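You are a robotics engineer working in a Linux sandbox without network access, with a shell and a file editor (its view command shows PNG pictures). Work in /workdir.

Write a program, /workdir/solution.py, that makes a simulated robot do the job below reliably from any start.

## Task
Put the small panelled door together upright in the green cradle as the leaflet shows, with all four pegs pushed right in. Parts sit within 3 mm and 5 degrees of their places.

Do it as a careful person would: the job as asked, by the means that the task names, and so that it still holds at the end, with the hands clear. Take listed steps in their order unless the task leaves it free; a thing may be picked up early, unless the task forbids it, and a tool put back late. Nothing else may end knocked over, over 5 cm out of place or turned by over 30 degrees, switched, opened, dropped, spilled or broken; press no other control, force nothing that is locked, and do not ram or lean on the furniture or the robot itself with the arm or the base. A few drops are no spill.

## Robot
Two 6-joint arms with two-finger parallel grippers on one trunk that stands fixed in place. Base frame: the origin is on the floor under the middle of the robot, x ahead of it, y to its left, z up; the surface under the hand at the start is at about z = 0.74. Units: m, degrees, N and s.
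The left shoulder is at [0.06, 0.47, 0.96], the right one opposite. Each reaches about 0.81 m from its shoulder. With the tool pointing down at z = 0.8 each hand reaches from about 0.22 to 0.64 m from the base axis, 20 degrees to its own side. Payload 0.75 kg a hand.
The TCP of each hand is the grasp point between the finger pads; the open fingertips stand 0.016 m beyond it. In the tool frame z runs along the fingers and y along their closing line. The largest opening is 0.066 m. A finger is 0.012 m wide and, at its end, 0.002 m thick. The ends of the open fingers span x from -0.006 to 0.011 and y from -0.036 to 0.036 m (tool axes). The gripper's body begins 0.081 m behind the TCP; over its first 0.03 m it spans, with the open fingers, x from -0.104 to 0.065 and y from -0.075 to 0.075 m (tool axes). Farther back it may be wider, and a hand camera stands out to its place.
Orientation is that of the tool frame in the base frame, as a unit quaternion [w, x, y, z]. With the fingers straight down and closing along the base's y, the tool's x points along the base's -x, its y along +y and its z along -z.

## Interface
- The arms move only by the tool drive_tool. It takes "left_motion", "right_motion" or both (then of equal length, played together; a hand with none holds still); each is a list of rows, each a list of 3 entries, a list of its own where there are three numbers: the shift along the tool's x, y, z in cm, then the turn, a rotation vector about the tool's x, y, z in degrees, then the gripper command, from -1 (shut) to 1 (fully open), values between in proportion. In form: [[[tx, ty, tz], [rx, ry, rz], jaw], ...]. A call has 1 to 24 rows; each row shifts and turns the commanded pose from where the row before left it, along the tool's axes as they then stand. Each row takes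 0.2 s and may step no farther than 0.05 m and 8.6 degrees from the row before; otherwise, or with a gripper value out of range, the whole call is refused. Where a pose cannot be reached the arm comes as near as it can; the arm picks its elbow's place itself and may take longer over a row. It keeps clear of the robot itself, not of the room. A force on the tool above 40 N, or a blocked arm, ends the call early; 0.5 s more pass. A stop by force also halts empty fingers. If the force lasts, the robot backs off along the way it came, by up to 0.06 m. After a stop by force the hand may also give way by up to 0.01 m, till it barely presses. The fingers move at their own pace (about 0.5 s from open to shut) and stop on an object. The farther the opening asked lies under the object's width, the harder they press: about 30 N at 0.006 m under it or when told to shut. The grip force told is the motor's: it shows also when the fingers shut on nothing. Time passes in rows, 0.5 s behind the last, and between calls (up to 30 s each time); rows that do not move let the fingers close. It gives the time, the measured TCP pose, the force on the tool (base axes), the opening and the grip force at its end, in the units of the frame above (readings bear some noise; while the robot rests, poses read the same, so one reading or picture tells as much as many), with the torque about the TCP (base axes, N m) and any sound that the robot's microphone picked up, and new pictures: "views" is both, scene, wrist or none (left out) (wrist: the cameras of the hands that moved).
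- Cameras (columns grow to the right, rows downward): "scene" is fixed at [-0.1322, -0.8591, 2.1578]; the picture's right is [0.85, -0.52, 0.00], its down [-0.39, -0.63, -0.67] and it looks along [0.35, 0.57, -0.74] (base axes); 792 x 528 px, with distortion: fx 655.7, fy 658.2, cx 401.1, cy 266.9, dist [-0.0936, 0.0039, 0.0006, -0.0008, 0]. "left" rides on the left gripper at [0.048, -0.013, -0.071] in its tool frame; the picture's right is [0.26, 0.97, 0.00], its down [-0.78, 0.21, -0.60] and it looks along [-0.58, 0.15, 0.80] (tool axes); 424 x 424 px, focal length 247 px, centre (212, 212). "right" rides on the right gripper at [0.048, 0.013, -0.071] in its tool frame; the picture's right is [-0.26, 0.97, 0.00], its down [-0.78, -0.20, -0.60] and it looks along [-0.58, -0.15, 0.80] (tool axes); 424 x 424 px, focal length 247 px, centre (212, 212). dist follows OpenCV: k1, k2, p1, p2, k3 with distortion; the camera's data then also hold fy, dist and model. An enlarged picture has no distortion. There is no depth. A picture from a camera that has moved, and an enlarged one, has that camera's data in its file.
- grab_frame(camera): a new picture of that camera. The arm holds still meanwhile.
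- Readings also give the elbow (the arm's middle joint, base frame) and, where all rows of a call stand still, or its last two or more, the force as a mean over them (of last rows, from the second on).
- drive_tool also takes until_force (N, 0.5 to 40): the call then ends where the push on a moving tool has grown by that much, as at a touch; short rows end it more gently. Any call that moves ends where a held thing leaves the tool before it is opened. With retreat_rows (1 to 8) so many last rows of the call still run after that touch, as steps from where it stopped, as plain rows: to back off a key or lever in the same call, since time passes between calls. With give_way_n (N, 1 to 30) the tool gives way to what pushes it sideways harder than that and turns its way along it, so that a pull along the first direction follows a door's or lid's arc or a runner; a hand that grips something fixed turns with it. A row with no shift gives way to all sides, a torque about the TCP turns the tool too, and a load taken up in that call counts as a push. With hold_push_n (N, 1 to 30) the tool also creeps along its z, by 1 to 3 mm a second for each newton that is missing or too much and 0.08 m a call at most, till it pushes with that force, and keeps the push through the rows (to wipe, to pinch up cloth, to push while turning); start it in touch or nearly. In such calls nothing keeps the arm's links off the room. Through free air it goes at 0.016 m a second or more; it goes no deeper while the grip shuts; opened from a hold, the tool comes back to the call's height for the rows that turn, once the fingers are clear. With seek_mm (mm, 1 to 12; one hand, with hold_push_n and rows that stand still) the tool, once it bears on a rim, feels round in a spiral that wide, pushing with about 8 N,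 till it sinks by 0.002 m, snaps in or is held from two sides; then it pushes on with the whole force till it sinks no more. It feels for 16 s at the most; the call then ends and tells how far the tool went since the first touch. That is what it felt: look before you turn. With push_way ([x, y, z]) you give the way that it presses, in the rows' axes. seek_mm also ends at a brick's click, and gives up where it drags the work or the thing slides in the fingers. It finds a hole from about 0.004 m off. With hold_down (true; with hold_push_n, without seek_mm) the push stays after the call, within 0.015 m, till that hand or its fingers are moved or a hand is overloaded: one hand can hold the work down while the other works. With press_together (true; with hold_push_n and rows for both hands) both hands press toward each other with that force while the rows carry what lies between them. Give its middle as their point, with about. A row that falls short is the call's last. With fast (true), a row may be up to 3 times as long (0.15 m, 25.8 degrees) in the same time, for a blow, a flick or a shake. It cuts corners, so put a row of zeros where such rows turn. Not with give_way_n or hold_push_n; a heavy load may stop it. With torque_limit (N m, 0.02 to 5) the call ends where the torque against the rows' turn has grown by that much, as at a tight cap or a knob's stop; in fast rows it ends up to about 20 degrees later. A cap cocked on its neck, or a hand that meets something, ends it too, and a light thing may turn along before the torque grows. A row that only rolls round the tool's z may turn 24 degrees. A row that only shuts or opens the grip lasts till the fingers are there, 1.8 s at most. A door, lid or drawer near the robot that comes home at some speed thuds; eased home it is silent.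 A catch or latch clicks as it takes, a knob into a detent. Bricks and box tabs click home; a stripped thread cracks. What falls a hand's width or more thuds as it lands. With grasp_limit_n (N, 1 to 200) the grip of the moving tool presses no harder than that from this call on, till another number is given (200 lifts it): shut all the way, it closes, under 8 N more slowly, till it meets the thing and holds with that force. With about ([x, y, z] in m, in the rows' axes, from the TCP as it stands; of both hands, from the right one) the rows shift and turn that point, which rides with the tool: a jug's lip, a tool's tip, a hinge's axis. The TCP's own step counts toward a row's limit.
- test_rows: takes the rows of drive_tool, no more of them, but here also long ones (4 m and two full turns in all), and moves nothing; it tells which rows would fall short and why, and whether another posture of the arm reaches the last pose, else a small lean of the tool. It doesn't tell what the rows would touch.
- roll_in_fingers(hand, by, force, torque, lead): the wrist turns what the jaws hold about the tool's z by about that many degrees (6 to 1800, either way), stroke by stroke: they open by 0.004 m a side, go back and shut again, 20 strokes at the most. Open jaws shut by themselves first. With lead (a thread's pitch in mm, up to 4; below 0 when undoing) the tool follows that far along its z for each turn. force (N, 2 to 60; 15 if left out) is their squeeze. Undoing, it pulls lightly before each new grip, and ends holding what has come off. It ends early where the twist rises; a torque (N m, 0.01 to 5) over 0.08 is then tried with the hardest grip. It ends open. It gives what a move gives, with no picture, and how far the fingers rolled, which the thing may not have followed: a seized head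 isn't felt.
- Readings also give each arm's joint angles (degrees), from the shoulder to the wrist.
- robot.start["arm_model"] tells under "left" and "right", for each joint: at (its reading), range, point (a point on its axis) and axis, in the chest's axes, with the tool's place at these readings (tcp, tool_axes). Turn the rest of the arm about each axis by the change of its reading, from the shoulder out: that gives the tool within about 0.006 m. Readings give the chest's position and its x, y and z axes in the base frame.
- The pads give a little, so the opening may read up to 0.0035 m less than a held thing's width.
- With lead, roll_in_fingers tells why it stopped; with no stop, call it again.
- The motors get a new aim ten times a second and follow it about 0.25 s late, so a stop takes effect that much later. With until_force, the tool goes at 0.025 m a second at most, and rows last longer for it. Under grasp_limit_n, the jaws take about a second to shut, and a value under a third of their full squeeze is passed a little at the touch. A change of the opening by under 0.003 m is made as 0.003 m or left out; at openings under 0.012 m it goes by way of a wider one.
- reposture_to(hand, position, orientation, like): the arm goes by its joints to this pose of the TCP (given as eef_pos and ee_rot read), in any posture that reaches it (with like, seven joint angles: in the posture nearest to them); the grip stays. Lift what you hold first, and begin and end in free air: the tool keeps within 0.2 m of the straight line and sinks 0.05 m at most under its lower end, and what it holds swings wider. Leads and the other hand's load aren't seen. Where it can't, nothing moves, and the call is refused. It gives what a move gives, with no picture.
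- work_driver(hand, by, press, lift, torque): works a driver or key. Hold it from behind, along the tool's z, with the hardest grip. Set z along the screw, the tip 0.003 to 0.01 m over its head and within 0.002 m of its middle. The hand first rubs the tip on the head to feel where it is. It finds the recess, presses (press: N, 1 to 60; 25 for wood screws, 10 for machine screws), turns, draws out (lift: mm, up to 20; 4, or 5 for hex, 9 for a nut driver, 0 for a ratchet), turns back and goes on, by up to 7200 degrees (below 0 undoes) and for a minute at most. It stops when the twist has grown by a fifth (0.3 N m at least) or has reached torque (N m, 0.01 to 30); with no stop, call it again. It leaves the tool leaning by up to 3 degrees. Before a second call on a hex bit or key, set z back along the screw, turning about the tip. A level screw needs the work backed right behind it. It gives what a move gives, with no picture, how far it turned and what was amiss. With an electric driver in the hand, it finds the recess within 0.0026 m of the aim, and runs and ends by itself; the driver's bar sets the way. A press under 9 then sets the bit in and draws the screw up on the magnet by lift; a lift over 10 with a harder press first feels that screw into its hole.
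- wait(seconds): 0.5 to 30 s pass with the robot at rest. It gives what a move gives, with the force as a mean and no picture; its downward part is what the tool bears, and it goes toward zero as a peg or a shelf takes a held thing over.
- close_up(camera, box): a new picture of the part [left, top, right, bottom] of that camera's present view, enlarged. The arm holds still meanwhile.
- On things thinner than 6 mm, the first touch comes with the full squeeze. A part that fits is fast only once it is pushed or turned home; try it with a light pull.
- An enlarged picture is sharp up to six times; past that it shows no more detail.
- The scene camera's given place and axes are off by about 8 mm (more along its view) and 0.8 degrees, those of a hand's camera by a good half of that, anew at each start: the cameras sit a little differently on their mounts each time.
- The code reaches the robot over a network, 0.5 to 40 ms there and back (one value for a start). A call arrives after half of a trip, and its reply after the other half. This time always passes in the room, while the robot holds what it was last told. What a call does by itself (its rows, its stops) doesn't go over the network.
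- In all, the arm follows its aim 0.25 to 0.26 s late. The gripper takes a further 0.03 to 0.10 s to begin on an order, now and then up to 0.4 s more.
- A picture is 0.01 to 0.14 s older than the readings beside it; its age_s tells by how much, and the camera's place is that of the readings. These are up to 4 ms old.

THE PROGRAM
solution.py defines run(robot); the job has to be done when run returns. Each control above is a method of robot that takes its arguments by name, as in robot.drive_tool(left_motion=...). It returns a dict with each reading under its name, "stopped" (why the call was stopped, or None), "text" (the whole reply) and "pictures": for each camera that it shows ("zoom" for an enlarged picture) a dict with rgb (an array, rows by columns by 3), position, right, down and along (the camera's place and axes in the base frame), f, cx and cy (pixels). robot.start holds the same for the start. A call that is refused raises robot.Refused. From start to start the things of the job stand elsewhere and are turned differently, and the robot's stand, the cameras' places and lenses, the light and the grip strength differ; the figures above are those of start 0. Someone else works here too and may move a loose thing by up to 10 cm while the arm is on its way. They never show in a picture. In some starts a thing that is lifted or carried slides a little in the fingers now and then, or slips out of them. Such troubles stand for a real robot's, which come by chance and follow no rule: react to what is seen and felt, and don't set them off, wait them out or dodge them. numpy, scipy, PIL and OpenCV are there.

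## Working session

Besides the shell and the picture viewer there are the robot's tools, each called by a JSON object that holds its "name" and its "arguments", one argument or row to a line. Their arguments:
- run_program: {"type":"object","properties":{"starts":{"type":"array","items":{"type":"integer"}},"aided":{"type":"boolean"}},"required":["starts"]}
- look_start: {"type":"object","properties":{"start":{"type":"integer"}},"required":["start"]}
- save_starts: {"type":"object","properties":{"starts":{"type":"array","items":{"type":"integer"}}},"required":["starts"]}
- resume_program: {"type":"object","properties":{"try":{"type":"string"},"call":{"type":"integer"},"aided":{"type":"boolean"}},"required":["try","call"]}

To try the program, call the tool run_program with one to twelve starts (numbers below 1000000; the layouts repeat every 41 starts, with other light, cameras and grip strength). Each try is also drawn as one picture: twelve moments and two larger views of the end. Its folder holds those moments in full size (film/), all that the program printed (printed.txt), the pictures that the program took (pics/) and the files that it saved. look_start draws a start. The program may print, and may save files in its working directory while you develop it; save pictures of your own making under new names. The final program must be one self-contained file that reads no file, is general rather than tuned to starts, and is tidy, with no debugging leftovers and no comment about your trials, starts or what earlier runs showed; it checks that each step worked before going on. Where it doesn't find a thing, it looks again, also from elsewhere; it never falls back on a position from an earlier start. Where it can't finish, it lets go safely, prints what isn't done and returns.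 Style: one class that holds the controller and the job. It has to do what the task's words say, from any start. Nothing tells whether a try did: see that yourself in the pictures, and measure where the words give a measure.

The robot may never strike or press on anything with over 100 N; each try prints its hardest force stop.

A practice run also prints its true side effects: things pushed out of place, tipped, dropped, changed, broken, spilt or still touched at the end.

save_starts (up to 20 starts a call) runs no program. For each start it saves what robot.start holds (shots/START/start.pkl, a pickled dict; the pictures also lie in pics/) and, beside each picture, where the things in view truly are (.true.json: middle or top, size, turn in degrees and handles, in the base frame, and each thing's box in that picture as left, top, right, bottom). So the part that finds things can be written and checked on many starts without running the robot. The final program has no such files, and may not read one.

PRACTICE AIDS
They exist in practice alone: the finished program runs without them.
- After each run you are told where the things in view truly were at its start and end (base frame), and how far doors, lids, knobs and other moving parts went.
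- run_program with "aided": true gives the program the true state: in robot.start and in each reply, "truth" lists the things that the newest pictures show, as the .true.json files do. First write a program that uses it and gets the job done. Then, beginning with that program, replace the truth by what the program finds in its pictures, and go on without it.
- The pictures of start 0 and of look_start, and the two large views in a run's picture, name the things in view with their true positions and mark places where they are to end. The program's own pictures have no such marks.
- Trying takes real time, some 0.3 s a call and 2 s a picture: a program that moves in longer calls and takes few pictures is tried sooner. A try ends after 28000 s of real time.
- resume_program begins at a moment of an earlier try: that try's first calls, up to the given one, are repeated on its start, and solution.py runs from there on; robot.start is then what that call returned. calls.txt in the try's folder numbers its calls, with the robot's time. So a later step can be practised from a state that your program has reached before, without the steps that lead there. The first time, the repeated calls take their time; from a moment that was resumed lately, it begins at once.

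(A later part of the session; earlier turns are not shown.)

```bash
cd /workdir/dev; cat src/d_ctl.py src/e_see.py
```

```text
# ---------------------------------------------------------------- the robot

TABLE_HEIGHT = 740.0
POINTING_DOWN = turn(Y, 180)
ROBOT_STAND = box(-400, 160, -700, 700, 0, 850)
MODEL_DOUBT = np.concatenate([six(25, 1.2), np.full(6, 3.0), six(3, 0.25)])
BACK_OFF, TAKING_SPARE, LEAVING_SPARE = 36.0, 5.0, 3.0
HANDOVER_COST, DETOUR_COST = 2.0, 40.0
SURE_MARGIN, DRAW = 40.0, 0.15
ROW_UNITS = six(10, 1)
JOINT_SETS = np.array(list(itertools.product((0, 1), repeat=6))[1:])

# What each joint's aim must lie beyond its place, in degrees: a constant, a share of the gravity
# torque, and the same two for the friction against its way of moving. These are learnt as it moves.
SLACK = np.array([[0, 0, 0.25, 0], [0.1, -0.2, 0.35, 0.06], [-0.2, -0.09, 0.3, 0.06],
                  [0, -0.8, 0.17, 0], [0, -0.65, 0.12, 0], [0, -0.5, 0.18, 0]])
SLACK_DOUBT = np.array([[0.1, 0.01, 0.08, 0.01], [0.2, 0.05, 0.12, 0.02], [0.2, 0.06, 0.1, 0.03],
                        [0.1, 0.3, 0.06, 0.05], [0.1, 0.2, 0.05, 0.05], [0.1, 0.3, 0.08, 0.05]])
TREMOR, TREMOR_LENGTH = six(0.55, 0.09), 4.5


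class DoorBuilder:
    """Sees the kit, drives the two arms and does the job."""

    def __init__(self, robot):
        self.robot = robot
        self.random = np.random.default_rng(0)
        self.base, self.touched, self.mates, self.spots = np.eye(4), False, (), ()
        self.parts = [Bag(kind=kind, shape=SHAPES[kind], pose=shift(x, y), rack=shift(x, y), arm=None, lost=False,
                          fitted=kind == 'cradle', rest=None, support=None) for kind, x, y in [('board', 0, 0)] + KIT_PLACES]
        doubts = [six(1e-3, 1e-4) if part.kind == 'board' else
                  six((1.5, 1.5, 0.05), (0.03, 0.03, 0.6)) if 'rail' in part.kind else
                  six((0.4, 0.4, 0.05), (0.02, 0.02, 0.15)) if part.kind == 'cradle' else
                  six((0.4, 0.4, 0.1), 0.5) for part in self.parts]
        self.spread = np.diag(np.concatenate(doubts) ** 2)
        for number, part in enumerate(self.parts):
            part.number, part.slots = number, slice(6 * number, 6 * number + 6)
        self.arms = []
        for name, side in (('left', 1), ('right', -1)):
            shoulder = np.add(robot.start['chest position'], robot.start['arm_model'][name]['point'][1]) * 1000
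            self.arms.append(Bag(
                name=name, side=side, signs=np.array([-side, 1, 1, -side, 1, -side]), shoulder=shift(*shoulder),
                mount=camera_mount(side), model=np.zeros(18), spread=np.diag(MODEL_DOUBT ** 2), sightings=[],
                slack=SLACK.copy(), drift=np.zeros(6), slack_spread=np.eye(4) * SLACK_DOUBT[:, None] ** 2,
                jaw=FULL_OPENING, part=None, grip=None, width=0, in_step=False, views=[]))
        self.read(robot.start)
        for arm in self.arms:
            arm.aim, arm.command = arm.q, forward(arm.q)

    # ------------------------------------------------------------ where the arms are

    def read(self, reply):
        """Takes in the readings; the finer tool pose sharpens the rounded joint angles."""
        for arm in self.arms:
            q = np.array(reply[arm.name + '_joint angles'])[[0, 1, 3, 4, 5, 6]] * arm.signs
            rotation = Rotation.from_quat(np.roll(reply[arm.name + '_ee_rot'], -1)).as_matrix()
            told = inv(arm.shoulder) @ pose_of(rotation, np.array(reply[arm.name + '_eef_pos']) * 1000)
            weights = 1 / six(0.04, 0.035)
            system = np.vstack([jacobian(q) * weights[:, None], np.eye(6) / 0.03])
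            misfit = np.concatenate([self.error(forward(q), told) * weights, np.zeros(6)])
            arm.q = q + np.linalg.lstsq(system, misfit, rcond=None)[0]
            arm.opening = reply[arm.name + '_grip_width'] * 1000
            if arm.part:
                arm.part.pose = self.tool(arm) @ arm.grip
        return reply

    @staticmethod
    def error(pose, goal, point=ORIGIN):
        """The shift of a point and the turn, in the common axes, that lead from a pose to a goal."""
        return np.concatenate([apply(goal, point) - apply(pose, point), twist_of(goal @ inv(pose))[3:]])

    def other(self, arm):
        return self.arms[arm is self.arms[0]]

    def root(self, arm, model=None):
        return self.base @ arm.shoulder @ motion((arm.model if model is None else model)[:6])

    def tool(self, arm, q=None, model=None):
        """The true tool pose, by the arm's learnt base pose and joint offsets."""
        model = arm.model if model is None else model
        return self.root(arm, model) @ forward((arm.q if q is None else q) + model[6:12])

    def lens(self, arm, model=None):
        return arm.mount @ motion((arm.model if model is None else model)[12:])

    def joints(self, arm, tool):
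        return inverse(inv(self.root(arm)) @ tool) - arm.model[6:12]

    def headroom(self, arm, tool):
        """The least distance of any joint from its limit at a tool pose; below 0 it is out of reach."""
        q = self.joints(arm, tool)
        room = np.minimum(q - JOINT_LOW, JOINT_HIGH - q)
        room[..., 2] = np.minimum(room[..., 2], room[..., 2] + arm.model[8])
        return room.min(-1)

    def calibrate(self, arm):
        """Fits the arm's base pose, joint offsets and camera mount to all its sightings of the board."""
        q, seen, weights = (np.array(column) for column in zip(*arm.sightings))

        def misfit(model):
            cameras = self.tool(arm, q, model) @ self.lens(arm, model)
            return (weights @ twist_of(inv(seen) @ cameras)[..., None])[..., 0]

        trust = np.ones(len(q))
        for _ in range(4):
            now = misfit(arm.model)
            slopes = np.stack([misfit(arm.model + step) - now for step in np.diag(MODEL_DOUBT * 1e-4)], -1) * 1e4
            system = (slopes * trust[:, None, None]).reshape(-1, 18)
            spread = np.linalg.inv(system.T @ system + np.eye(18))
            change = -spread @ (system.T @ (now * trust[:, None]).ravel() + arm.model / MODEL_DOUBT)
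            arm.model = arm.model + change * MODEL_DOUBT
            trust = 1 / np.sqrt(1 + (misfit(arm.model) ** 2).sum(1) / 20)
        arm.spread = spread * np.outer(MODEL_DOUBT, MODEL_DOUBT)

    # ------------------------------------------------------------ driving

    @staticmethod
    def tremor(q):
        """How much the motors' aims scatter, in degrees for each joint."""
        return norm(np.linalg.pinv(jacobian(q)) * TREMOR)

    def slack_terms(self, arm, q, way):
        torque = gravity(q, WEIGHTS[arm.part.kind] if arm.part else 0)
        way = way * np.maximum(0.15, 1 - self.tremor(q) * [0, 1.1, 1.3, 0, 0, 0])
        return np.stack(np.broadcast_arrays(1, torque, way, way * abs(torque)), -1)

    def aim_for(self, arm, q, way):
        """The aim under which joints that move in the given ways (-1, 0 or 1) come to rest at q."""
        return q + (self.slack_terms(arm, q, way) * arm.slack).sum(-1) + arm.drift

    def learn_slack(self, arm, aim, way):
        """Updates the slack of the joints that were pulled along by an aim."""
        terms, noise = self.slack_terms(arm, arm.q, way), 0.08 ** 2 + self.tremor(arm.q) ** 2
        surprise = np.clip(aim - self.aim_for(arm, arm.q, way), -0.6, 0.6)
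        for joint in np.flatnonzero(way):
            spread = arm.slack_spread[joint] + np.diag([0.01, 0, 0.005, 0]) ** 2
            gain = spread @ terms[joint] / (terms[joint] @ spread @ terms[joint] + noise[joint])
            arm.slack[joint] += gain * surprise[joint]
            arm.slack_spread[joint] = spread - np.outer(gain, terms[joint] @ spread)
            arm.drift[joint] += 0.6 * surprise[joint]

    def mind_the_grips(self):
        """Ends the step if a hand has lost its part."""
        for arm in self.arms:
            if arm.part and arm.opening < arm.width - 4.5:
                part, arm.part = arm.part, None
                part.arm, part.lost = None, True
                raise Setback(f'the {part.kind} slipped out of the fingers')

    def send(self, arm, aims):
        """Plays joint aims as rows; tells whether they all ran."""
        chain = [arm.aim]
        for aim in aims:
            step = twist_of(inv(forward(chain[-1])) @ forward(aim))
            count = int(max(norm(step[:3]) / 44, np.degrees(norm(step[3:])) / 7.8)) + 1
            chain.extend(np.linspace(chain[-1], aim, count + 1)[1:])
        rows, arm.aim = [], chain[-1]
        for pose in forward(np.array(chain[1:])):
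            step = np.round(twist_of(inv(arm.command) @ pose) / ROW_UNITS, 2)
            arm.command = arm.command @ motion(step * ROW_UNITS)
            rows.append([step[:3].tolist(), step[3:].tolist(), round(2 * arm.jaw / FULL_OPENING - 1, 2)])
        while rows:
            reply = self.read(self.robot.drive_tool(**{arm.name + '_motion': rows[:24]}))
            if reply['stopped'] or 'short' in reply['text']:
                arm.aim, arm.command, arm.in_step = arm.q, forward(arm.q), False
                break
            rows = rows[24:]
        self.mind_the_grips()
        return not rows

    def follow(self, arm, path, pace, touching=False):
        """Leads the arm through joint angles at pace mm a row and leaves it resting without strain."""
        start, points = arm.q, [arm.q]
        for goal in path:
            step = twist_of(inv(forward(points[-1])) @ forward(goal))
            length = max(norm(step[:3]), 230 * norm(step[3:]), 0.4 * abs((goal - points[-1]) * JOINT_LEVER).max())
            points.extend(np.linspace(points[-1], goal, int(length / pace) + 2)[1:])
        if pace > 6:
            points[-1:] = [points[-2] + share * (points[-1] - points[-2]) for share in (0.65, 0.9, 1)]
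        points = np.array(points)
        steps = np.diff(points, axis=0)
        ways = np.sign(steps) * (abs(steps) > 0.002)
        arm.drift *= np.exp(-(1 + norm(steps * JOINT_LEVER).sum()) / TREMOR_LENGTH)
        aims = self.aim_for(arm, points, np.vstack([ways[:1], ways]))
        done = self.send(arm, [*aims, aims[-1], aims[-1], aims[-1] if touching else self.aim_for(arm, points[-1], 0)])
        travel = norm((arm.q - start) * JOINT_LEVER)
        self.touched |= touching
        if arm.part:
            self.loosen([arm.part], six(min(0.3, 0.04 + travel / 300), min(0.08, 0.01 + travel / 1000)), self.tool(arm))
        if done and not touching:
            self.learn_slack(arm, aims[-1], ways[-1] * ((points[-1] - start) * ways[-1] > 0))
        return done

    def line(self, arm, start, goal, point=ORIGIN):
        """Joint angles that take a point of the hand straight from one tool pose to another."""
        step = self.error(start, goal, point)
        shares = np.linspace(0, 1, int(norm(step[:3]) / 12 + norm(step[3:]) * 15) + 2)[1:, None]
        about = apply(start, point)
        return self.joints(arm, shift(*about) @ motion(shares * step) @ shift(*-about) @ start)

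    def glide(self, arm, goal, pace=5.0, point=ORIGIN, touching=False):
        return self.follow(arm, self.line(arm, self.tool(arm), goal, point), pace, touching)

    def slopes(self, arm, point):
        """The twist of a point of the hand, in the common axes, per degree of each joint."""
        return np.kron(np.eye(2), self.root(arm)[:3, :3]) @ jacobian(arm.q + arm.model[6:12], point)

    def nudge(self, arm, goal, tolerance, point, touching=False):
        """Moves the fewest and finest joints that bring a point of the hand to a goal close by."""
        error = self.error(self.tool(arm), goal, point) / tolerance
        slopes = self.slopes(arm, point) / tolerance[:, None] * JOINT_SETS[:, None]
        squares = slopes.transpose(0, 2, 1) @ slopes
        nudges = np.linalg.solve(squares + 0.1 * np.eye(6), (error @ slopes)[..., None])
        left = ((error - (slopes @ nudges)[..., 0]) ** 2).sum(1) + 0.03 ** 2 * np.trace(squares, axis1=1, axis2=2)
        return self.follow(arm, [arm.q + nudges[left.argmin(), :, 0]], 1.5, touching)

    def settle(self, arm, goal, tolerance, point=ORIGIN, rounds=4, touching=False):
        """Nudges the arm until a point of the hand is within tolerance of a goal; tells whether it is."""
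        for remaining in range(rounds, -1, -1):
            if abs(self.error(self.tool(arm), goal, point) / tolerance).max() < 1:
                return True
            if not remaining or not self.nudge(arm, goal, tolerance, point, touching):
                return False

    def set_jaw(self, arm, opening):
        opening = float(np.clip(opening, 0, FULL_OPENING))
        if opening != arm.jaw:
            arm.jaw = opening
            self.send(arm, [arm.aim] * 4)

    def get_in_step(self, arm, q):
        """Goes to joint angles by naming the pose outright, after which the robot's aim is known."""
        pose = arm.shoulder @ forward(q)
        with contextlib.suppress(self.robot.Refused):
            reply = self.read(self.robot.reposture_to(
                hand=arm.name, position=(pose[:3, 3] / 1000).tolist(), like=np.insert(q * arm.signs, 2, 0).tolist(),
                orientation=np.roll(Rotation.from_matrix(pose[:3, :3]).as_quat(), 1).tolist()))
            arm.in_step = not reply['stopped']
            arm.aim = q if arm.in_step else arm.q
            arm.command = forward(arm.aim)

    # ------------------------------------------------------------ finding a way

    def body(self, arm, q=None, opening=None, loaded=True):
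        """The blocks of the hand, the arm's links and the part it holds, for any stack of joint angles."""
        frames = self.root(arm) @ links((arm.q if q is None else q) + arm.model[6:12])
        hand = hand_blocks(arm.side, arm.opening if opening is None else opening)
        blocks = [apply(frames[..., 5, :, :], hand),
                  apply(frames[..., 2, :, :], [box(-36, 36, -42, 42, -40, FOREARM + 25)]),
                  apply(frames[..., 1, :, :], [box(-70, 40, -45, 45, 0, UPPER_ARM)])]
        if arm.part and loaded:
            blocks.append(apply(frames[..., 5, :, :] @ arm.grip, arm.part.shape.hull))
        return np.concatenate(blocks, -3)

    def things(self, without=()):
        """The blocks of the room and of all parts that no hand holds."""
        blocks = [apply(part.pose, part.shape.hull) for part in self.parts
                  if not part.arm and not part.lost and not any(part is item for item in without)]
        return np.concatenate([ROOM, apply(self.base, [ROBOT_STAND]), *blocks])

    def route(self, arm, goal, margin, count):
        """Joint angles that lead to a goal clear of everything and keep a held part over the board, or None.

        Two trees grow from the ends toward count random places until they meet.
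        """
        fixed = np.concatenate([self.things(), self.body(self.other(arm))])
        ends = np.array([arm.q, goal])
        at_ends = clearance(self.body(arm, ends), fixed, margin)

        def length(a, b):
            return norm((a - b) * JOINT_LEVER)

        def depth(q):
            return apply(self.tool(arm, q) @ arm.grip, arm.part.shape.middle)[:, X] if arm.part else np.zeros(len(q))
< truncated lines 275-421 >
...that changes with every pose."""
        to_view = inv(camera) @ poses[marks.owner]
        points = np.einsum('nij,nj->ni', to_view[:, :3, :3], marks.points) + to_view[:, :3, 3]
        normals = image_normals(points, np.einsum('nij,nj->ni', to_view[:, :3, :3], marks.directions))
        scale = view.f / points[:, 2]
        radii = np.clip(radius * scale, 1.5 + radius / 2, 14)
        offsets, found = find_edges(view, project(view, points), normals, radii)
        push = np.column_stack([normals, -(normals * points[:, :2]).sum(1) / points[:, 2]]) * scale[:, None]
        own = np.einsum('ni,nij->nj', push, to_view[:, :3, :3])
        slopes = np.zeros((len(points), len(poses) + 1, 6))
        slopes[np.arange(len(points)), marks.owner] = np.column_stack([own, np.cross(marks.points, own)])
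        to_first = inv(first) @ camera
        push = push @ to_first[:3, :3].T
        slopes[:, -1] = -np.column_stack([push, np.cross(apply(to_first, points), push)])
        shared = 0.15 ** 2 + (marks.doubt * scale) ** 2
        return (slopes.reshape(len(points), -1), offsets, found / (0.35 ** 2 + marks.peers * shared),
                np.sqrt((0.25 * radii) ** 2 + 3 * shared), marks.owner)

    def first_guess(self, views, turns, camera, doubt):
        """Twists for all parts and the camera that bring the doubtful ones near what the pictures show."""
        poses, change = self.poses(), np.zeros((len(self.parts) + 1, 6))
        if np.sqrt(np.trace(doubt[3:, 3:])) * views[0].f > 3:
            marks = self.marks(views[0], camera @ turns[0], poses)
            if len(marks.owner) > 20:
                directions = np.einsum('nij,nj->ni', poses[marks.owner, :3, :3], marks.directions)
                change[-1] = hunt(views[0], marks.places, directions,
                                  lambda twists: inv(camera @ motion(twists) @ turns[0]), doubt, self.random, 5000)
        for part in self.parts:
            spread = self.spread[part.slots, part.slots]
            if not part.lost and np.diag(spread) @ np.repeat([1, norm(part.shape.hull).max() ** 2 / 3], 3) > 6:
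                choices = [(self.marks(view, eye, poses, [part.number], 3), view, eye)
                           for view, eye in zip(views, camera @ motion(change[-1]) @ turns)]
                marks, view, eye = max(choices, key=lambda choice: min(len(choice[0].owner), 120))
                if len(marks.owner) > 20:
                    change[part.number] = hunt(view, marks.points, marks.directions,
                                               lambda twists: inv(eye) @ part.pose @ motion(twists), spread, self.random)
        return change

    def fit(self, views, camera, doubt):
        """Fits the camera and all parts to pictures taken from one place. Nothing is stored yet.

        The first picture's camera is expected at camera, with the covariance doubt.
        """
        before = np.concatenate([self.poses(), [camera]])
        spread = np.pad(self.spread, (0, 6))
        spread[-6:, -6:] = doubt
        turns = np.array([inv(views[0].reported) @ view.reported for view in views])
        prior, change = np.linalg.inv(spread), self.first_guess(views, turns, camera, doubt)
        for stage, radius in enumerate((3, 2, 1.3, 0.9, 0.6, 0.4)):
            poses = before @ motion(change)
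            if stage in (0, 2):
                marks = [self.marks(view, eye, poses[:-1]) for view, eye in zip(views, poses[-1] @ turns)]
            columns = [self.measure(view, eye, poses[-1], poses[:-1], some, radius)
                       for view, eye, some in zip(views, poses[-1] @ turns, marks) if len(some.owner)]
            if not columns:
                return Bag(quality=0, counts=np.zeros(len(self.parts)))
            slopes, offsets, weights, widths, owner = (np.concatenate(column) for column in zip(*columns))
            step = np.zeros(change.size)
            for _ in range(4):
                trust = weights / (1 + ((offsets - slopes @ step) / widths) ** 2) ** 2
                knowledge = slopes.T @ (slopes * trust[:, None]) + prior
                step = np.linalg.solve(knowledge, slopes.T @ (trust * offsets) - prior @ change.ravel())
            change += step.reshape(-1, 6)
        expected = np.concatenate([self.prominence(poses[-1, :3, 3], poses, some) for some in marks])
        shown = expected * (weights > 0) * (abs(offsets - slopes @ step) < 1.4 * widths)
        counts, shown, expected = (np.bincount(owner, each, len(self.parts)) for each in (None, shown, expected))
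        return Bag(poses=before @ motion(change), spread=np.linalg.inv(knowledge), counts=counts,
                   quality=shown.sum() / (expected.sum() + 6), support=shown / (expected + 1e-9))

    def fit_boldly(self, views, result, doubt, parts):
        """Improves a fit by letting those of some parts move far that the pictures don't bear out.

        A part that rests in the door is moved only for a clear gain.
        """
        needed = {part.number: result.support[part.number] + (0.3 if part.rest is not None else 0.12) for part in parts}
        weak = [part for part in parts if result.counts[part.number] >= 10 and needed[part.number] < 0.85]
        while weak:
            known = self.spread.copy()
            for part in weak:
                self.suspect(part)
            attempt, self.spread = self.fit(views, result.poses[-1], doubt), known
            better = [part for part in weak if attempt.quality > result.quality
                      and attempt.support[part.number] > max(0.55, needed[part.number])]
            if len(better) == len(weak):
                return attempt
            weak = better
        return result

    def adopt(self, views, result):
        self.spread = result.spread[:-6, :-6].copy()
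        for part, pose, support, count in zip(self.parts, result.poses, result.support, result.counts):
            self.place_part(part, pose)
            part.support = support if count >= 10 else None
        self.place_views(views, result.poses[-1])

    @staticmethod
    def place_views(views, camera):
        for view in views:
            view.camera = camera @ inv(views[0].reported) @ view.reported

    def screens(self, name):
        """The blocks of the arms that may hide things from a camera, in the base frame."""
        blocks = [self.body(arm, loaded=False)[:4 if arm.name == name else None] for arm in self.arms]
        return apply(inv(self.base), np.concatenate(blocks))

    def picture(self, name, window=None):
        if window is None:
            view = view_of(self.robot.grab_frame(camera=name)['pictures'][name])
        else:
            view = view_of(self.robot.close_up(camera=name, box=window)['pictures']['zoom'])
        view.screens = self.screens(name)
        return view

    def look(self, arm, spots=(), field=70, focus=()):
        """Takes a picture and close-ups, field mm across, of spots; tells whether they could be made out."""
        if self.touched:
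            self.allow_for_play()
        camera = self.tool(arm) @ self.lens(arm)
        views = arm.views = [self.picture(arm.name)]
        for spot in apply(inv(camera), np.reshape(spots, (-1, 3))):
            half = int(np.clip(field / 2 * WRIST_FOCUS / spot[2], 36, 150))
            u, v = np.clip(project(views[0], spot), half, WRIST_SIZE - half).astype(int).tolist()
            views.append(self.picture(arm.name, [u - half, v - half, u + half, v + half]))
        return self.make_out(arm, views, focus)

    def make_out(self, arm, views, focus):
        """Updates all that a hand's pictures show. The parts in focus may have moved, the first one far."""
        camera = self.tool(arm) @ self.lens(arm)
        self.place_views(views, camera)
        slopes = np.array([twist_of(inv(camera) @ self.tool(arm, model=model) @ self.lens(arm, model))
                           for model in arm.model + np.diag(MODEL_DOUBT * 1e-4)]).T / (MODEL_DOUBT * 1e-4)
        doubt = slopes @ arm.spread @ slopes.T + np.diag(six(0.5, 0.1) ** 2)
        narrow, wide = (np.diag(six(6, 1.5) * size) ** 2 for size in ((0, 1) if len(arm.sightings) > 5 else (1, 1.5)))
        result = self.fit(views, camera, doubt + narrow)
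        if result.quality < 0.8 and (narrow.any() or result.counts[:2].sum() > 100):
            attempt = self.fit(views, camera, doubt + wide)
            result = attempt if attempt.quality > result.quality + 0.04 else result
        result = self.fit_boldly(views, result, doubt, [*focus, self.parts[1]])
        if result.quality < 0.55:
            return False
        known = self.spread.copy()
        self.adopt(views, result)
        slide = self.slide_of(focus[0], views) if focus and focus[0].rest is None else 0
        if abs(slide) > 1.5:
            self.spread = known
            self.place_part(focus[0], focus[0].pose @ shift(*slide * focus[0].shape.axis), six(0.8, 0.5))
            result = self.fit(views, result.poses[-1], doubt)
            self.adopt(views, result)
        if result.counts[:2].sum() > 80:
            spread = result.spread[-6:, -6:] + np.diag(six(0.2, 0.04) ** 2)
            arm.sightings.append((arm.q, result.poses[-1], np.linalg.inv(np.linalg.cholesky(spread))))
            self.calibrate(arm)
        return True

    def sees(self, arm, focus, spots=(), field=70):
        """Looks, and tells whether the pictures bear out the pose of the first part in focus."""
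        return self.look(arm, spots, field, focus) and (focus[0].support or 0) > 0.5

    def viewpoint(self, arm, spots, heading, dip, distance=190, roll=None, keep_clear=()):
        """Joint angles from which the hand's camera sees spots, as nearly along a direction as it can, or None."""
        spots, count = np.reshape(spots, (-1, 3)), 2500
        scatter = self.random.normal(size=(3, count)) * self.random.uniform(0.2, 1.6, count)
        headings, dips = heading + 25 * scatter[0], np.clip(dip + 20 * scatter[1], -10, 89)
        distances, rolls = distance * np.exp(0.4 * abs(scatter[2]) - 0.1), self.random.uniform(-180, 180, count)
        cameras = (shift(*spots.mean(0)) @ turn(Z, headings) @ turn(Y, 90 + dips) @ turn(Z, rolls + 90)
                   @ shift(z=-distances) @ turn(X, -self.random.uniform(12, 30, count)))
        tools = cameras @ inv(self.lens(arm))
        q = self.joints(arm, tools)
        costs = (((headings - heading) * np.cos(np.radians(dip)) / 12) ** 2 + ((dips - dip) / 15) ** 2
                 + (1.73 * distances / distance) ** 2 + norm((q - arm.q) * JOINT_LEVER) / 500
                 + (0 if roll is None else ((rolls - roll) / 15) ** 2))
        reachable = np.flatnonzero(self.headroom(arm, tools) > 2)
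        order = reachable[np.argsort(costs[reachable])]
        others = np.concatenate([self.things(), self.body(self.other(arm))])
        fixed, margin = np.concatenate([others, *keep_clear]), 22 if len(arm.sightings) > 2 else 55
        for some in np.array_split(order, len(order) // 40 + 1):
            for k in some[clearance(self.body(arm, q[some]), fixed, margin) >= margin]:
                eye = cameras[k, :3, 3]
                targets = spots + 28 * unit(eye - spots)
                if not hidden(eye, targets, np.concatenate([others, self.body(arm, q[k])[:4]]), 3).any():
                    return q[k]
        return None

    def face(self, arm, spots, heading, dip, distance=190, roll=None, keep_clear=()):
        """Sends an empty hand to look at spots from its own side; tells whether it got there."""
        self.set_jaw(arm, FULL_OPENING)
        q = self.viewpoint(arm, spots, -heading * arm.side, dip, distance, roll, keep_clear)
        return q is not None and self.move(arm, q)

    # ------------------------------------------------------------ weighing one pose against another

    def unexplained(self, views, part):
        """The views with the edges masked out that belong to anything but one part."""
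        others = [item.number for item in self.parts if item is not part and not item.lost]
        results = []
        for view in views:
            mask = np.ones(view.size[::-1], np.float32)
            places = self.marks(view, view.camera, self.poses(), others, 2).places
            u, v = np.clip(np.rint(project(view, apply(inv(view.camera), places))), 0, view.size - 1).astype(int).T
            mask[v, u] = 0
            results.append(Bag(**{**vars(view), 'maps': {}, 'toll': 0.1, 'mask': cv2.erode(mask, np.ones((5, 5)))}))
        return results

    def evidence(self, part, pose, views, slides=None):
        """How strongly views speak for a pose of a part or, by its crosswise edges, for each of some slides.

        Crosswise edges don't count close to other things, where a part may only pass out of sight.
        """
        poses, things = self.poses(), self.things([part])
        poses[part.number] = pose
        tries = pose @ shift(*np.outer(part.shape.axis, [0] if slides is None else slides))
        total = np.zeros(len(tries))
        for view in views:
            marks = self.marks(view, view.camera, poses, [part.number], 3)
            used = (abs(marks.directions @ part.shape.axis) < 0.5) | (slides is None)
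            if slides is not None:
                others = np.concatenate([things, apply(self.base, view.screens)])
                used[used] = ~hidden(view.camera[:3, 3], marks.places[used], others, 3.5)
            if used.any():
                total += used.sum() * match(view, marks.points[used], marks.directions[used], inv(view.camera) @ tries, 1)
        return total

    def slide_of(self, part, views):
        """How far a part is seen to lie along its length from where it is thought to be."""
        views, coarse, fine = self.unexplained(views, part), np.arange(-28, 29, 4), np.arange(-2, 2, 0.25)
        scores = np.concatenate([self.evidence(part, part.pose @ shift(*slide * part.shape.axis), views, fine)
                                 for slide in coarse])
        slides = (coarse[:, None] + fine).ravel()
        best = slides[scores.argmax()]
        if scores.max() < 1.5 * max(scores[abs(slides) < 1.2].max(), 0) + 6:
            return 0
        here, there = (self.evidence(part, part.pose @ shift(*slide * part.shape.axis), views)[0] for slide in (0, best))
        return best if there > here + 4 else 0

    def turn_round(self, part, views, margin):
        """Turns a part's pose end for end or side for side if views speak for that; tells whether they did."""
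        views, middle = self.unexplained(views, part), shift(*part.shape.middle)
        flips = [middle @ flip @ inv(middle) for flip in (np.eye(4), turn(X, 180), turn(Y, 180), turn(Z, 180))]
        scores = np.array([self.evidence(part, part.pose @ flip, views)[0] for flip in flips])
        if part.kind in ('panel', 'muntin', 'peg') or scores.max() <= scores[0] + margin:
            return False
        self.relabel(part, flips[scores.argmax()])
        return True
```

```bash
cd /workdir/dev; sed -n 272,337p src/d_ctl.py; sed -n 1,90p src/e_see.py
```

```text
        def depth(q):
            return apply(self.tool(arm, q) @ arm.grip, arm.part.shape.middle)[:, X] if arm.part else np.zeros(len(q))

        def free(q):
            needed = np.minimum(margin, (at_ends + 0.08 * np.maximum(length(q[:, None], ends) - 25, 0)).min(1)) - 1.5
            return ((clearance(self.body(arm, q), fixed, margin) >= np.maximum(needed, min(0.3, *at_ends)))
                    & (depth(q) > min(-150, *depth(ends)) - 600 / margin))

        def between(a, b):
            return np.linspace(a, b, int(length(a, b) / 14) + 3)[1:-1]

        def passable(a, b):
            q = between(a, b)
            return free(q[np.linspace(0, len(q) - 1, 7).astype(int)[1:-1]]).all() and free(q).all()

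        def straightened(way):
            farthest = next(k for k in range(len(way) - 1, 0, -1) if k == 1 or passable(way[0], way[k]))
            return way[:1] + (straightened(way[farthest:]) if farthest < len(way) - 1 else way[-1:])

        if passable(*ends):
            return [goal]
        share = np.clip(self.random.uniform(-0.7, 1.7, (count, 1)), 0, 1)
        lengths = self.random.uniform(40, 240, (2, count)) * (self.random.random((2, count)) < [[0.85], [0.5]])
        offsets = self.random.uniform((-1, -0.5, -0.1), (0.2, 0.5, 1), (count, 3)).T * lengths[0]
        tools = shift(*offsets) @ self.tool(arm, arm.q + share * (goal - arm.q)) @ shift(z=-lengths[1] / 2)
        places = np.clip(self.joints(arm, tools), JOINT_LOW + [0, 0, 5, 0, 0, 0], JOINT_HIGH)
        trees, found = [[[end]] for end in ends], []
        for place in places[free(places)]:
            branches = []
            for tree in trees:
                branch = min(tree, key=lambda nodes: length(nodes[-1], place) + 25 * len(nodes))
                q = between(branch[-1], place)
                reached = np.argmin(np.append(free(q), False))
                if reached == len(q):
                    branches.append(branch + [place])
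                    tree.append(branches[-1])
                elif reached > 6:
                    tree.append(branch + [q[reached - 4]])
            if len(branches) == 2:
                found.append(np.array(straightened(branches[0] + branches[1][-2::-1])))
            if len(found) == 4:
                break
        return min(found, key=lambda way: (length(way[1:], way[:-1]) + 150).sum())[1:] if found else None

    def move(self, arm, goal, give_way=True):
        """Takes the arm through free air to joint angles; tells whether it got there."""
        margin = 20 if len(arm.sightings) > 2 else 55
        if not arm.in_step:
            self.get_in_step(arm, self.aim_for(arm, arm.q, 0))
        other = self.other(arm)
        give_way = give_way and not other.part
        in_the_way = clearance(self.body(arm, goal[None]), self.body(other), margin)[0] < margin
        path = None if in_the_way and give_way else self.route(arm, goal, margin, 150)
        if path is None and give_way:
            self.park(other, False)
        for share, count in ((1, 150), (0.6, 300), (0.4, 800)):
            path = self.route(arm, goal, margin * share, count) if path is None else path
        return path is not None and all(self.follow(arm, [q], 20 if arm.part else 30) for q in path)

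    def rest_joints(self, arm):
        return inverse(shift(230, 20 * arm.side, 160) @ POINTING_DOWN)

    def park(self, arm, give_way=True):
        return abs(arm.q - self.rest_joints(arm)).max() < 3 or self.move(arm, self.rest_joints(arm), give_way)

    # ------------------------------------------------------------ seeing

    def loosen(self, parts, doubt, about):
        """Adds doubt to the poses of parts, as one twist of the frame about that they all share."""
        carry = np.zeros((len(self.spread), 6))
        for part in parts:
            carry[part.slots] = adjoint(inv(part.pose) @ about)
        self.spread += carry @ np.diag(doubt ** 2) @ carry.T

    def allow_for_play(self):
        """After a touch, the cradle and all in it may have shifted, but the joints draw each part to its rest."""
        cradle, *door = [part for part in self.parts if part.fitted]
        carry = np.eye(len(self.spread))
        for part in door:
            if part.rest is not None:
                part.pose = part.pose @ motion(DRAW * twist_of(inv(part.pose) @ cradle.pose @ part.rest))
                carry[part.slots, part.slots] *= 1 - DRAW
                carry[part.slots, cradle.slots] = DRAW * adjoint(inv(part.pose) @ cradle.pose)
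        self.spread = carry @ self.spread @ carry.T
        self.loosen([cradle, *door], six((0.6, 0.3, 0), (0, 0, 0.12)), cradle.pose)
        self.loosen(door, six(0, (0, 0.3, 0)), cradle.pose @ shift(z=45))
        for part in door:
            self.loosen([part], PLAY[part.kind], part.pose)
        self.touched = False

    def suspect(self, part):
        """Allows for a part's having slid in the fingers or having been pushed."""
        if part.arm:
            self.loosen([part], six((5, 1, 5), (1.5, 6, 1.5)), self.tool(part.arm) @ shift(*FINGERTIP))
        elif part.kind == 'cradle':
            self.loosen([item for item in self.parts if item.fitted], six((8, 2, 0), (0, 0, 1)), part.pose)
        elif part.fitted:
            self.loosen([part], UPSET[part.kind], part.pose)
        else:
            self.loosen([part], six(3, 2), part.pose @ shift(*part.shape.middle))

    def place_part(self, part, pose, doubt=None):
        """Sets a part's pose; with a doubt about its middle, all that was known of it before is forgotten."""
        part.pose = pose
        if part.arm:
            part.arm.grip = inv(self.tool(part.arm)) @ pose
        if doubt is not None:
            self.spread[part.slots, :] = self.spread[:, part.slots] = 0
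            self.loosen([part], doubt + 1e-4, pose @ shift(*part.shape.middle))

    def relabel(self, part, twin):
        """Describes a part by another frame of its own."""
        carry = adjoint(inv(twin))
        self.spread[part.slots, :] = carry @ self.spread[part.slots, :]
        self.spread[:, part.slots] = self.spread[:, part.slots] @ carry.T
        self.place_part(part, part.pose @ twin)

    def poses(self):
        return np.array([part.pose for part in self.parts])

    def marks(self, view, camera, poses, wanted=None, step=6):
        """The edge points that a camera should see on the parts, each in its part's own frame."""
        present = [part.number for part in self.parts if not part.lost or part.number in (wanted or ())]
        columns = []
        for k in wanted or present:
            points, directions, edge = outline(view, self.parts[k].shape, inv(camera) @ poses[k], step)
            columns.append((points, directions, np.full(len(edge), k), edge + 1000 * k, apply(poses[k], points)))
        points, directions, owner, edge, places = (np.concatenate(column) for column in zip(*columns))
        solids = np.concatenate([apply(poses[k], self.parts[k].shape.blocks) for k in present])
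        seen = ~hidden(camera[:3, 3], places, solids)
        seen[seen] = ~hidden(camera[:3, 3], places[seen], apply(self.base, view.screens), 1.0)
        _, edge, counts = np.unique(edge[seen], return_inverse=True, return_counts=True)
        doubt = np.array([part.shape.doubt for part in self.parts])[owner[seen]]
        return Bag(points=points[seen], directions=directions[seen], places=places[seen], owner=owner[seen],
                   peers=counts[edge], doubt=doubt)

    def prominence(self, eye, poses, marks):
        """How surely each mark should show: an edge between two faces of one part may not."""
        weights = np.ones(len(marks.owner))
        for k in np.unique(marks.owner):
            own, origin = marks.owner == k, apply(inv(poses[k]), eye)
            rays = marks.points[own] - origin
            aside = 0.7 * unit(np.cross(rays, marks.directions[own]))
            on_part = [hidden(origin, origin + 3 * (rays + side), self.parts[k].shape.blocks) for side in (aside, -aside)]
            weights[own] = np.where(on_part[0] & on_part[1], 0.3, 1)
        return weights

    def measure(self, view, camera, first, poses, marks, radius):
        """How far each mark lies from an edge of the picture, and how that changes with every pose."""
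        to_view = inv(camera) @ poses[marks.owner]
        points = np.einsum('nij,nj->ni', to_view[:, :3, :3], marks.points) + to_view[:, :3, 3]
        normals = image_normals(points, np.einsum('nij,nj->ni', to_view[:, :3, :3], marks.directions))
        scale = view.f / points[:, 2]
        radii = np.clip(radius * scale, 1.5 + radius / 2, 14)
        offsets, found = find_edges(view, project(view, points), normals, radii)
```

```bash
cd /workdir/dev; cat src/f_start.py src/g_plan.py
```

```text
    # ------------------------------------------------------------ getting to know the place

    def clear_the_view(self):
        """Lifts both hands and takes them to their own sides."""
        for arm in self.arms:
            tool = self.tool(arm)
            self.glide(arm, shift(min(0, 300 - tool[X, 3]), 0, max(0, 1120 - tool[Z, 3])) @ tool, 25)
            self.get_in_step(arm, self.rest_joints(arm))

    def find_board(self, view):
        """Seeks the green cradle in a picture and checks the whole kit around it; tells whether it is there."""
        hue, saturation, value = cv2.split(cv2.cvtColor(cv2.blur(view.rgb, (3, 3)), cv2.COLOR_RGB2HSV))
        green = (hue > 30) & (hue < 95) & (saturation > 35) & (value > 15)
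        _, labels, stats, _ = cv2.connectedComponentsWithStats(green.astype(np.uint8))
        for label in 1 + np.argsort(-stats[1:, cv2.CC_STAT_AREA])[:4]:
            rays = np.column_stack([(np.argwhere(labels == label)[:, ::-1] - view.centre) / view.f,
                                    np.ones(stats[label, cv2.CC_STAT_AREA])]) @ view.reported[:3, :3].T
            eye = view.reported[:3, 3]
            spots = (eye + rays * (TABLE_HEIGHT + 65 - eye[2]) / rays[:, 2:])[:, :2]
            centre, sides, angle = cv2.minAreaRect(spots.astype(np.float32))
            if not 150 < max(sides) < 450:
                continue
            yaw = (angle + (90 if sides[0] > sides[1] else 0) + 90) % 180 - 90
            self.base = inv(shift(*centre, TABLE_HEIGHT + 19) @ turn(Z, yaw))
            camera = self.base @ view.reported
            carry = adjoint(inv(camera))
            result = self.fit([view], camera, carry @ np.diag(six((12, 20, 15), (0.8, 0.8, 4)) ** 2) @ carry.T)
            if result.quality > 0.6:
                found = view.reported @ inv(result.poses[-1])
                sight = found[:3, 3] - eye
                place = eye + sight * (TABLE_HEIGHT + 19 - eye[2]) / sight[2]
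                self.base = inv(shift(*place) @ turn(Z, np.degrees(twist_of(found)[5])))
                return True
        return False

    def locate_kit(self):
        """Finds the board in the scene picture, or else with the hands' cameras."""
        if self.find_board(self.picture('scene')):
            return True
        for arm, heading, dip in itertools.product(self.arms, (-45, -15, -75), (45, 60)):
            camera = shift(200, -80 * arm.side, 260) @ turn(Z, heading * arm.side) @ turn(Y, 105 + dip) @ turn(Z, 90)
            self.get_in_step(arm, inverse(camera @ inv(arm.mount)))
            found = self.find_board(self.picture(arm.name))
            self.get_in_step(arm, self.rest_joints(arm))
            if found:
                return True
        return False

    def survey(self, arm):
        """Looks at the kit from all round until the arm's own errors are known; gives the views."""
        tour = [((-50, 90, 20), 30, 60, 0, 330), ((-30, 150, 50), 0, 40, -30, 300), ((-20, 220, 40), -15, 60, 70, 280),
                ((-50, 60, 20), 40, 75, -90, 240), ((-40, 20, 40), 80, 55, 170, 240), ((0, 60, 60), 80, 25, 20, 220),
                ((-20, 60, 50), 20, 20, 0, 220)]
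        views = []
        for number, ((x, y, z), heading, dip, roll, distance) in enumerate(tour * 2):
            if number >= len(tour) and len(arm.sightings) >= len(tour) - 1:
                break
            if self.face(arm, (x, y * arm.side, z), heading, dip, distance, roll * arm.side) and self.look(arm):
                views += arm.views
        self.park(arm)
        ensure(len(arm.sightings) >= 5, f"the {arm.name} hand's camera can't make out the kit")
        return views

    def shade(self, part, views):
        """How light the upper half of a standing panel looks against the pictures that show it."""
        points, values = apply(part.pose, grid([0], (-12, 0, 12), (80, 100, 120)).T), []
        for view in views:
            seen = apply(inv(view.camera), points)
            pixels = project(view, seen)
            others = np.concatenate([self.things([part]), apply(self.base, view.screens)])
            shown = ((pixels > 0) & (pixels < view.size - 1)).all(1) & ~hidden(view.camera[:3, 3], points, others, 2)
            u, v = np.rint(pixels[shown]).astype(int).T
            values.extend(view.image[v, u].mean(1) - np.median(view.image))
        ensure(values, 'a panel is not in view')
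        return np.median(values)

    # ------------------------------------------------------------ finding a part again

    def examine(self, part, wanted=1, mates=()):
        """Looks closely at a part that no hand holds, from side after side; tells whether it is there."""
        shape, views, shown, missed = part.shape, [], 0, 0
        reach = shape.axis * max(0, shape.size.max() / 2 - 25)
        near = self.arms[int(apply(inv(self.base) @ part.pose, shape.middle)[Y] < 0)]
        for arm, heading in ((near, 55), (self.other(near), 55), (near, 10), (near, 90), (self.other(near), 10)):
            spots = apply(part.pose, shape.middle + np.unique([reach, -reach], axis=0))
            dip = 25 if part.fitted or spots[:, Z].max() > 90 else 50
            if not self.face(arm, spots.mean(0), heading, dip, 150 + 0.3 * shape.size.max()):
                continue
            if self.sees(arm, [part, *mates], spots):
                views += arm.views
                shown += 1
                self.turn_round(part, views, 0 if wanted > 1 else SURE_MARGIN)
            elif part.support is not None:
                missed += 1
            if shown == wanted or missed == 2:
                break
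        return shown > 0 and missed < 2

    def resting_poses(self, part, spot, roll, count):
        """Random poses near a spot in which a part lies on what is there or leans against it."""
        def cells(points):
            return np.moveaxis(np.clip(points[..., :2] / 4 + 200, 0, 399).astype(int), -1, 0)

        heights, shape = np.full((400, 400), -19.0), part.shape
        for block in self.things([part]):
            under = tuple(map(slice, cells(block.min(0) + 3), cells(block.max(0) + 1)))
            heights[under] = np.maximum(heights[under], block[:, Z].max())
        x, y = self.random.normal(spot[:2], 100, (count, 2)).T
        pitch = 75 * self.random.uniform(-1.2, 1, count).clip(0) ** 2
        bank = self.random.normal(0, 20, count) * (self.random.random(count) < 0.15)
        poses = (shift(x, y) @ turn(Z, self.random.uniform(0, 360, count)) @ turn(Y, pitch) @ turn(X, roll + bank)
                 @ lying(shape))
        corners = shape.hull.reshape(-1, 3) - shape.middle
        probes = apply(poses, [shape.middle + corners * (1 - share * shape.axis) for share in (0, 0.5, 1)])
        poses[:, Z, 3] += (heights[tuple(cells(probes))] - probes[..., Z]).max((1, 2))
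        return poses

    def climb(self, part, views, typical, batches):
        """Picks from batches of poses, which show a part much as a typical one does, those that fit views best."""
        shape, to_view = part.shape, inv(views[0].camera) @ typical
        points, directions, _ = outline(views[0], shape, to_view, 2)
        shown = self.random.permutation(np.flatnonzero(~hidden(inv(to_view)[:3, 3], points, shape.blocks)))
        if len(shown) < 10:
            return []

        def scores(poses, blur, count):
            return sum(match(view, points[shown[:count]], directions[shown[:count]], inv(view.camera) @ poses, blur)
                       for view in views)

        coarse, middle = 2 if shape.rods else 4, shift(*shape.middle)
        poses = np.concatenate([batch[np.argsort(-scores(batch, coarse, 36))[:40]] for batch in batches])
        stride = np.append(np.ones(3), 2 / np.sqrt(shape.size @ shape.size - shape.size ** 2))
        for blur, size, keep in ((coarse, coarse, 100), (coarse, 2, 50), (2, 2, 25), (2, 1, 12), (1, 0.6, 4)):
            steps = self.random.normal(size=(len(poses), 10000 // len(poses), 6)) * size * stride
            tries = poses[:, None] @ middle @ motion(steps * np.linspace(0, 1.3, steps.shape[1])[:, None]) @ inv(middle)
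            merit = scores(tries.reshape(-1, 4, 4), blur, 90).reshape(len(poses), -1)
            poses = tries[np.arange(len(poses)), merit.argmax(1)][np.argsort(-merit.max(1))[:keep]]
        return list(poses)

    def likely_poses(self, part, views, spot, anchors):
        """The best few poses for a part that lies near a spot or stands near one of some anchor poses."""
        views, shape, found = self.unexplained(views, part), part.shape, []
        for roll in (0,) if part.kind in ('panel', 'peg') else (0, 90):
            found += self.climb(part, views, shift(*spot) @ turn(X, roll) @ lying(shape),
                                (self.resting_poses(part, spot, roll, 40000) for _ in range(8)))
        for anchor in anchors:
            steps = self.random.normal(size=(3, 10000, 6)) * six((3, 20, 20), (12, 4, 4)) * [[[0.05]], [[0.3]], [[1]]]
            found += self.climb(part, views, anchor, anchor @ motion(steps))
        merit = [self.evidence(part, pose, views)[0] for pose in found]
        best = []
        for k in np.argsort(merit)[::-1]:
            if merit[k] > 0.06 * shape.size.max() * len(views) and all(
                    norm(apply(found[k], shape.middle) - apply(pose, shape.middle)) > 20 for pose in best):
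                best.append(found[k])
        return best[:2]

    def find(self, part, seat):
        """Seeks a part that is not where it was, first near there and then all over the table."""
        part.lost, part.fitted, self.touched = True, False, True
        last = apply(part.pose, part.shape.middle)
        for spot in SEARCH_SPOTS[np.argsort(norm((SEARCH_SPOTS - last)[:, :2] * (1.5, 1)))]:
            views = []
            for arm in self.arms:
                self.park(self.other(arm))
                for heading in (5, 80):
                    if self.face(arm, spot, heading, 60, 270):
                        self.look(arm)
                        views += arm.views
            for pose in self.likely_poses(part, views, spot, [part.rack, seat]) if views else ():
                part.lost = False
                self.place_part(part, pose, six(2, np.degrees(4 / part.shape.size.max())))
                if self.examine(part, 2):
                    return
                part.lost = True
        raise Setback(f'the {part.kind} is nowhere to be seen')

    # ------------------------------------------------------------ choosing a grip

    @staticmethod
    def spins(part):
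        """The turns about its upright after which a part looks the same."""
        return turn(Z, np.arange(0, 360, {'peg': 22.5, 'stile': 360}.get(part.kind, 180)))

    @staticmethod
    def flips(part):
        """The ways up in which a part looks the same."""
        middle = shift(*part.shape.middle)
        return middle @ turn(X, np.array([0, 180] if part.kind in ('panel', 'muntin') else [0])) @ inv(middle)

    def lift_height(self, part):
        """How far a part must rise to be free of its rack or its joints."""
        heights = np.arange(0, 200, 4.0)
        gaps = clearance(apply(shift(z=heights) @ part.pose, part.shape.hull), self.things([part]), 6)
        return heights[np.argmax(gaps >= 6)] + 4

    def rate(self, arm, part, tools, width, strokes, spare):
        """The costs of taking or leaving a part with given tool poses; infinite where that can't be done.

        The part must be able to make the strokes from there, and the fingers to open by spare on each side.
        """
        costs, some, fixed = np.zeros(len(tools)), np.arange(len(tools)), self.things([part])
        room, gaps = np.full(len(tools), np.inf), np.full(len(tools), 8.0)
        stations = [(np.eye(4), shift(z=-back), width + 2 * spare) for back in (0, BACK_OFF / 2, BACK_OFF)]
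        stations += [(stroke, np.eye(4), width) for stroke in strokes]
        for stroke, back, _ in stations:
            room[some] = np.minimum(room[some], self.headroom(arm, stroke @ tools[some] @ back))
            some = some[room[some] > 1]
        q = self.joints(arm, tools[some])
        costs[some] = (4 / (room[some] + 1) + abs(q[:, 3]) / 200 + (q[:, 5] / 200) ** 2
                       + (np.maximum(0, 55 - q[:, 2]) / 18) ** 2)
        for stroke, back, opening in stations:
            blocks = self.body(arm, self.joints(arm, stroke @ tools[some] @ back), opening, False)[:, :-1]
            gaps[some] = np.minimum(gaps[some], clearance(blocks, fixed, 8))
            some = some[gaps[some] > 0.8]
        return np.where((room > 1) & (gaps > 0.8), costs + 3 / (gaps + 0.5), np.inf)

    def rate_grips(self, arm, part, families, poses, strokes, spare, extra=0.0):
        """For every grip of a part: its cost at the best of some poses of the part, and that pose's number."""
        costs = np.concatenate([
            self.rate(arm, part, (poses[:, None] @ family.tools).reshape(-1, 4, 4), family.width, strokes, spare)
            .reshape(len(poses), -1) for family in families], 1) + np.reshape(extra, (-1, 1))
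        return costs.min(0), costs.argmin(0)

    def rate_taking(self, arm, part, families):
        """For every grip: the cost of taking a part with it, and the frame of the part that it then refers to."""
        if part.arm:
            costs = np.concatenate([np.full(len(family.tools), 0 if family is families[-1] and arm.part else np.inf)
                                    for family in families])
            return costs, np.tile(np.eye(4), (len(costs), 1, 1))
        twins = self.spins(part) if part.kind == 'peg' else self.flips(part)[:1 if part.pose[Z, Z] > 0.7 else 2]
        costs, best = self.rate_grips(arm, part, families, part.pose @ twins, [shift(z=self.lift_height(part))],
                                      TAKING_SPARE)
        return costs, twins[best]

    def rate_leaving(self, arm, step, families):
        """For every grip: the cost of fitting a part with it, the part's spin and the height of letting go."""
        part, spins = step.part, self.spins(step.part)
        way = np.array([part.pose, step.seat()]) if step.engaged else step.seat() @ np.array(step.way)
        costs = []
        for lift in step.releases:
            leaving = way[-1] @ shift(z=lift)
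            costs.append(self.rate_grips(arm, part, families, leaving @ spins, way[:-1] @ inv(leaving), LEAVING_SPARE))
        costs, spin = np.swapaxes(costs, 0, 1)
        costs = costs + np.sqrt(step.releases)[:, None] / 2
        best = costs.argmin(0)
        twins = spins[spin[best, np.arange(len(best))].astype(int)]
        tips = apply(twins @ np.concatenate([family.tools for family in families]), FINGERTIP)
        unsuited = np.concatenate([np.full(len(family.tools), step.width not in (None, family.width))
                                   for family in families]) * (4 if step.engaged else 25)
        costs = costs.min(0) + unsuited + (norm(tips[:, :2]) / 25) ** 2 + abs(tips[:, Z]) / 60
        return costs, twins, np.array(step.releases)[best]

    def plan(self, step, whim):
        """Chooses who takes a part and who fits it, with which grips, and where it changes hands.

        Random costs of up to whim vary the choice. A plan without a twin only moves the part to a better place.
        """
        part, families = step.part, list(GRIPS[step.part.kind])
        if part.arm:
            about = motion(self.random.normal(size=(20, 6)) * six(0.7, 0.5))
            families.append(Bag(tools=inv(part.arm.grip) @ about, width=part.arm.width, costs=np.ones(len(about))))
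        tools = np.concatenate([family.tools for family in families])
        widths = np.concatenate([np.full(len(family.tools), family.width) for family in families])
        own = np.concatenate([family.costs for family in families]) + self.random.uniform(0, whim, len(tools))
        leaving = [self.rate_leaving(arm, step, families) for arm in self.arms]
        taking = [(np.zeros(len(tools)), last) if step.engaged else self.rate_taking(arm, part, families)
                  for arm, (_, last, _) in zip(self.arms, leaving)]
        plans = []
        for arm, (take, first), (leave, last, lift) in zip(self.arms, taking, leaving):
            k = np.argmin(take + own + leave)
            plans.append(Bag(cost=take[k] + own[k] + leave[k], holds=[(arm, first[k] @ tools[k], widths[k])],
                             twin=last[k] @ inv(first[k]), lift=lift[k]))
            k = np.argmin(take + own)
            plans.append(Bag(cost=np.inf if step.engaged else take[k] + own[k] + DETOUR_COST, twin=None,
                             holds=[(arm, first[k] @ tools[k], widths[k])]))
        for giver, (take, first), (leave, last, lift) in zip(self.arms, taking, leaving[::-1]):
            hope = (take + own).min() + (leave + own).min() + HANDOVER_COST
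            if part.kind != 'peg' and not step.engaged and hope < min(plan.cost for plan in plans):
                cost, i, j, meeting = self.plan_meeting(giver, part, tools, widths, take + own, leave + own)
                plans.append(Bag(cost=cost + HANDOVER_COST, meeting=meeting @ inv(first[i]),
                                 twin=last[j] @ inv(first[i]), lift=lift[j],
                                 holds=[(giver, first[i] @ tools[i], widths[i]),
                                        (self.other(giver), first[i] @ tools[j], widths[j])]))
        best = min(plans, key=lambda plan: plan.cost)
        ensure(np.isfinite(best.cost), f'no hand can get a grip on the {part.kind}')
        return best

    def plan_meeting(self, giver, part, tools, widths, take, leave):
        """The cheapest pair of grips that two hands can have on a part at once, and a pose to meet at."""
        taker = self.other(giver)
        givers, takers = (np.argsort(costs)[:min(count, np.isfinite(costs).sum())]
                          for costs, count in ((take, 700), (leave, 24)))

        def hands(arm, some):
            blocks = np.array([hand_blocks(arm.side, width + 2 * TAKING_SPARE) for width in widths[some]])
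            return np.concatenate([np.einsum('nij,nbcj->nbci', poses[:, :3, :3], blocks) + poses[:, None, None, :3, 3]
                                   for poses in (tools[some], tools[some] @ shift(z=-BACK_OFF))], 1)

        giving = hands(giver, givers)
        gaps = np.array([clearance(giving, taking, 40) for taking in hands(taker, takers)]).T
        pairs = np.where(gaps > 12, take[givers, None] + leave[takers] + 60 / (gaps + 1), np.inf)
        keep = np.argsort(pairs.min(1))[:120]
        givers, pairs, count, fixed = givers[keep], pairs[keep], 700, self.things([part])
        places = self.random.normal((-135, apply(self.base, (350, 0, 0))[Y], 220), (40, 60, 55), (count, 3))
        leans = self.random.normal(0, 18, (2, count)) * self.random.choice((1, 1, 3), count)
        meetings = (shift(*places.T) @ turn(X, leans[0]) @ turn(Y, leans[1])
                    @ turn(Z, self.random.uniform(0, 360, count)) @ shift(*-part.shape.middle))
        exposure = np.where(clearance(apply(meetings, part.shape.hull), fixed, 30) < 30, np.inf,
                            ((places[:, X] + 100) / 60) ** 2 + places[:, Z] / 200 + norm(leans.T) / 60)
        strain = []
        for arm, some in ((giver, givers), (taker, takers)):
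            poses = meetings @ tools[some, None]
            room = np.minimum(self.headroom(arm, poses), self.headroom(arm, poses @ shift(z=-60)))
            roll = abs(self.joints(arm, poses)[..., 5])
            strain.append(np.where(room > 3, 12 / np.maximum(room, 1) + roll / 300, np.inf))
        costs = (pairs[..., None] + strain[0][:, None] + strain[1] + exposure).reshape(-1, count)
        for k in np.argsort(costs.min(0))[:min(250, np.isfinite(costs.min(0)).sum())]:
            i, j = np.unravel_index(costs[:, k].argmin(), pairs.shape)
            bodies = [self.body(arm, self.joints(arm, meetings[k] @ tools[n] @ shift(z=np.array([0, -60]))),
                                widths[n] + 2 * TAKING_SPARE, False)
                      for arm, n in ((giver, givers[i]), (taker, takers[j]))]
            if (clearance(np.concatenate(bodies), fixed, 25).min() >= 25
                    and clearance(bodies[0], bodies[1][0], 12).min() >= 12):
                return costs[:, k].min(), givers[i], takers[j], meetings[k]
        return np.inf, 0, 0, np.eye(4)
```

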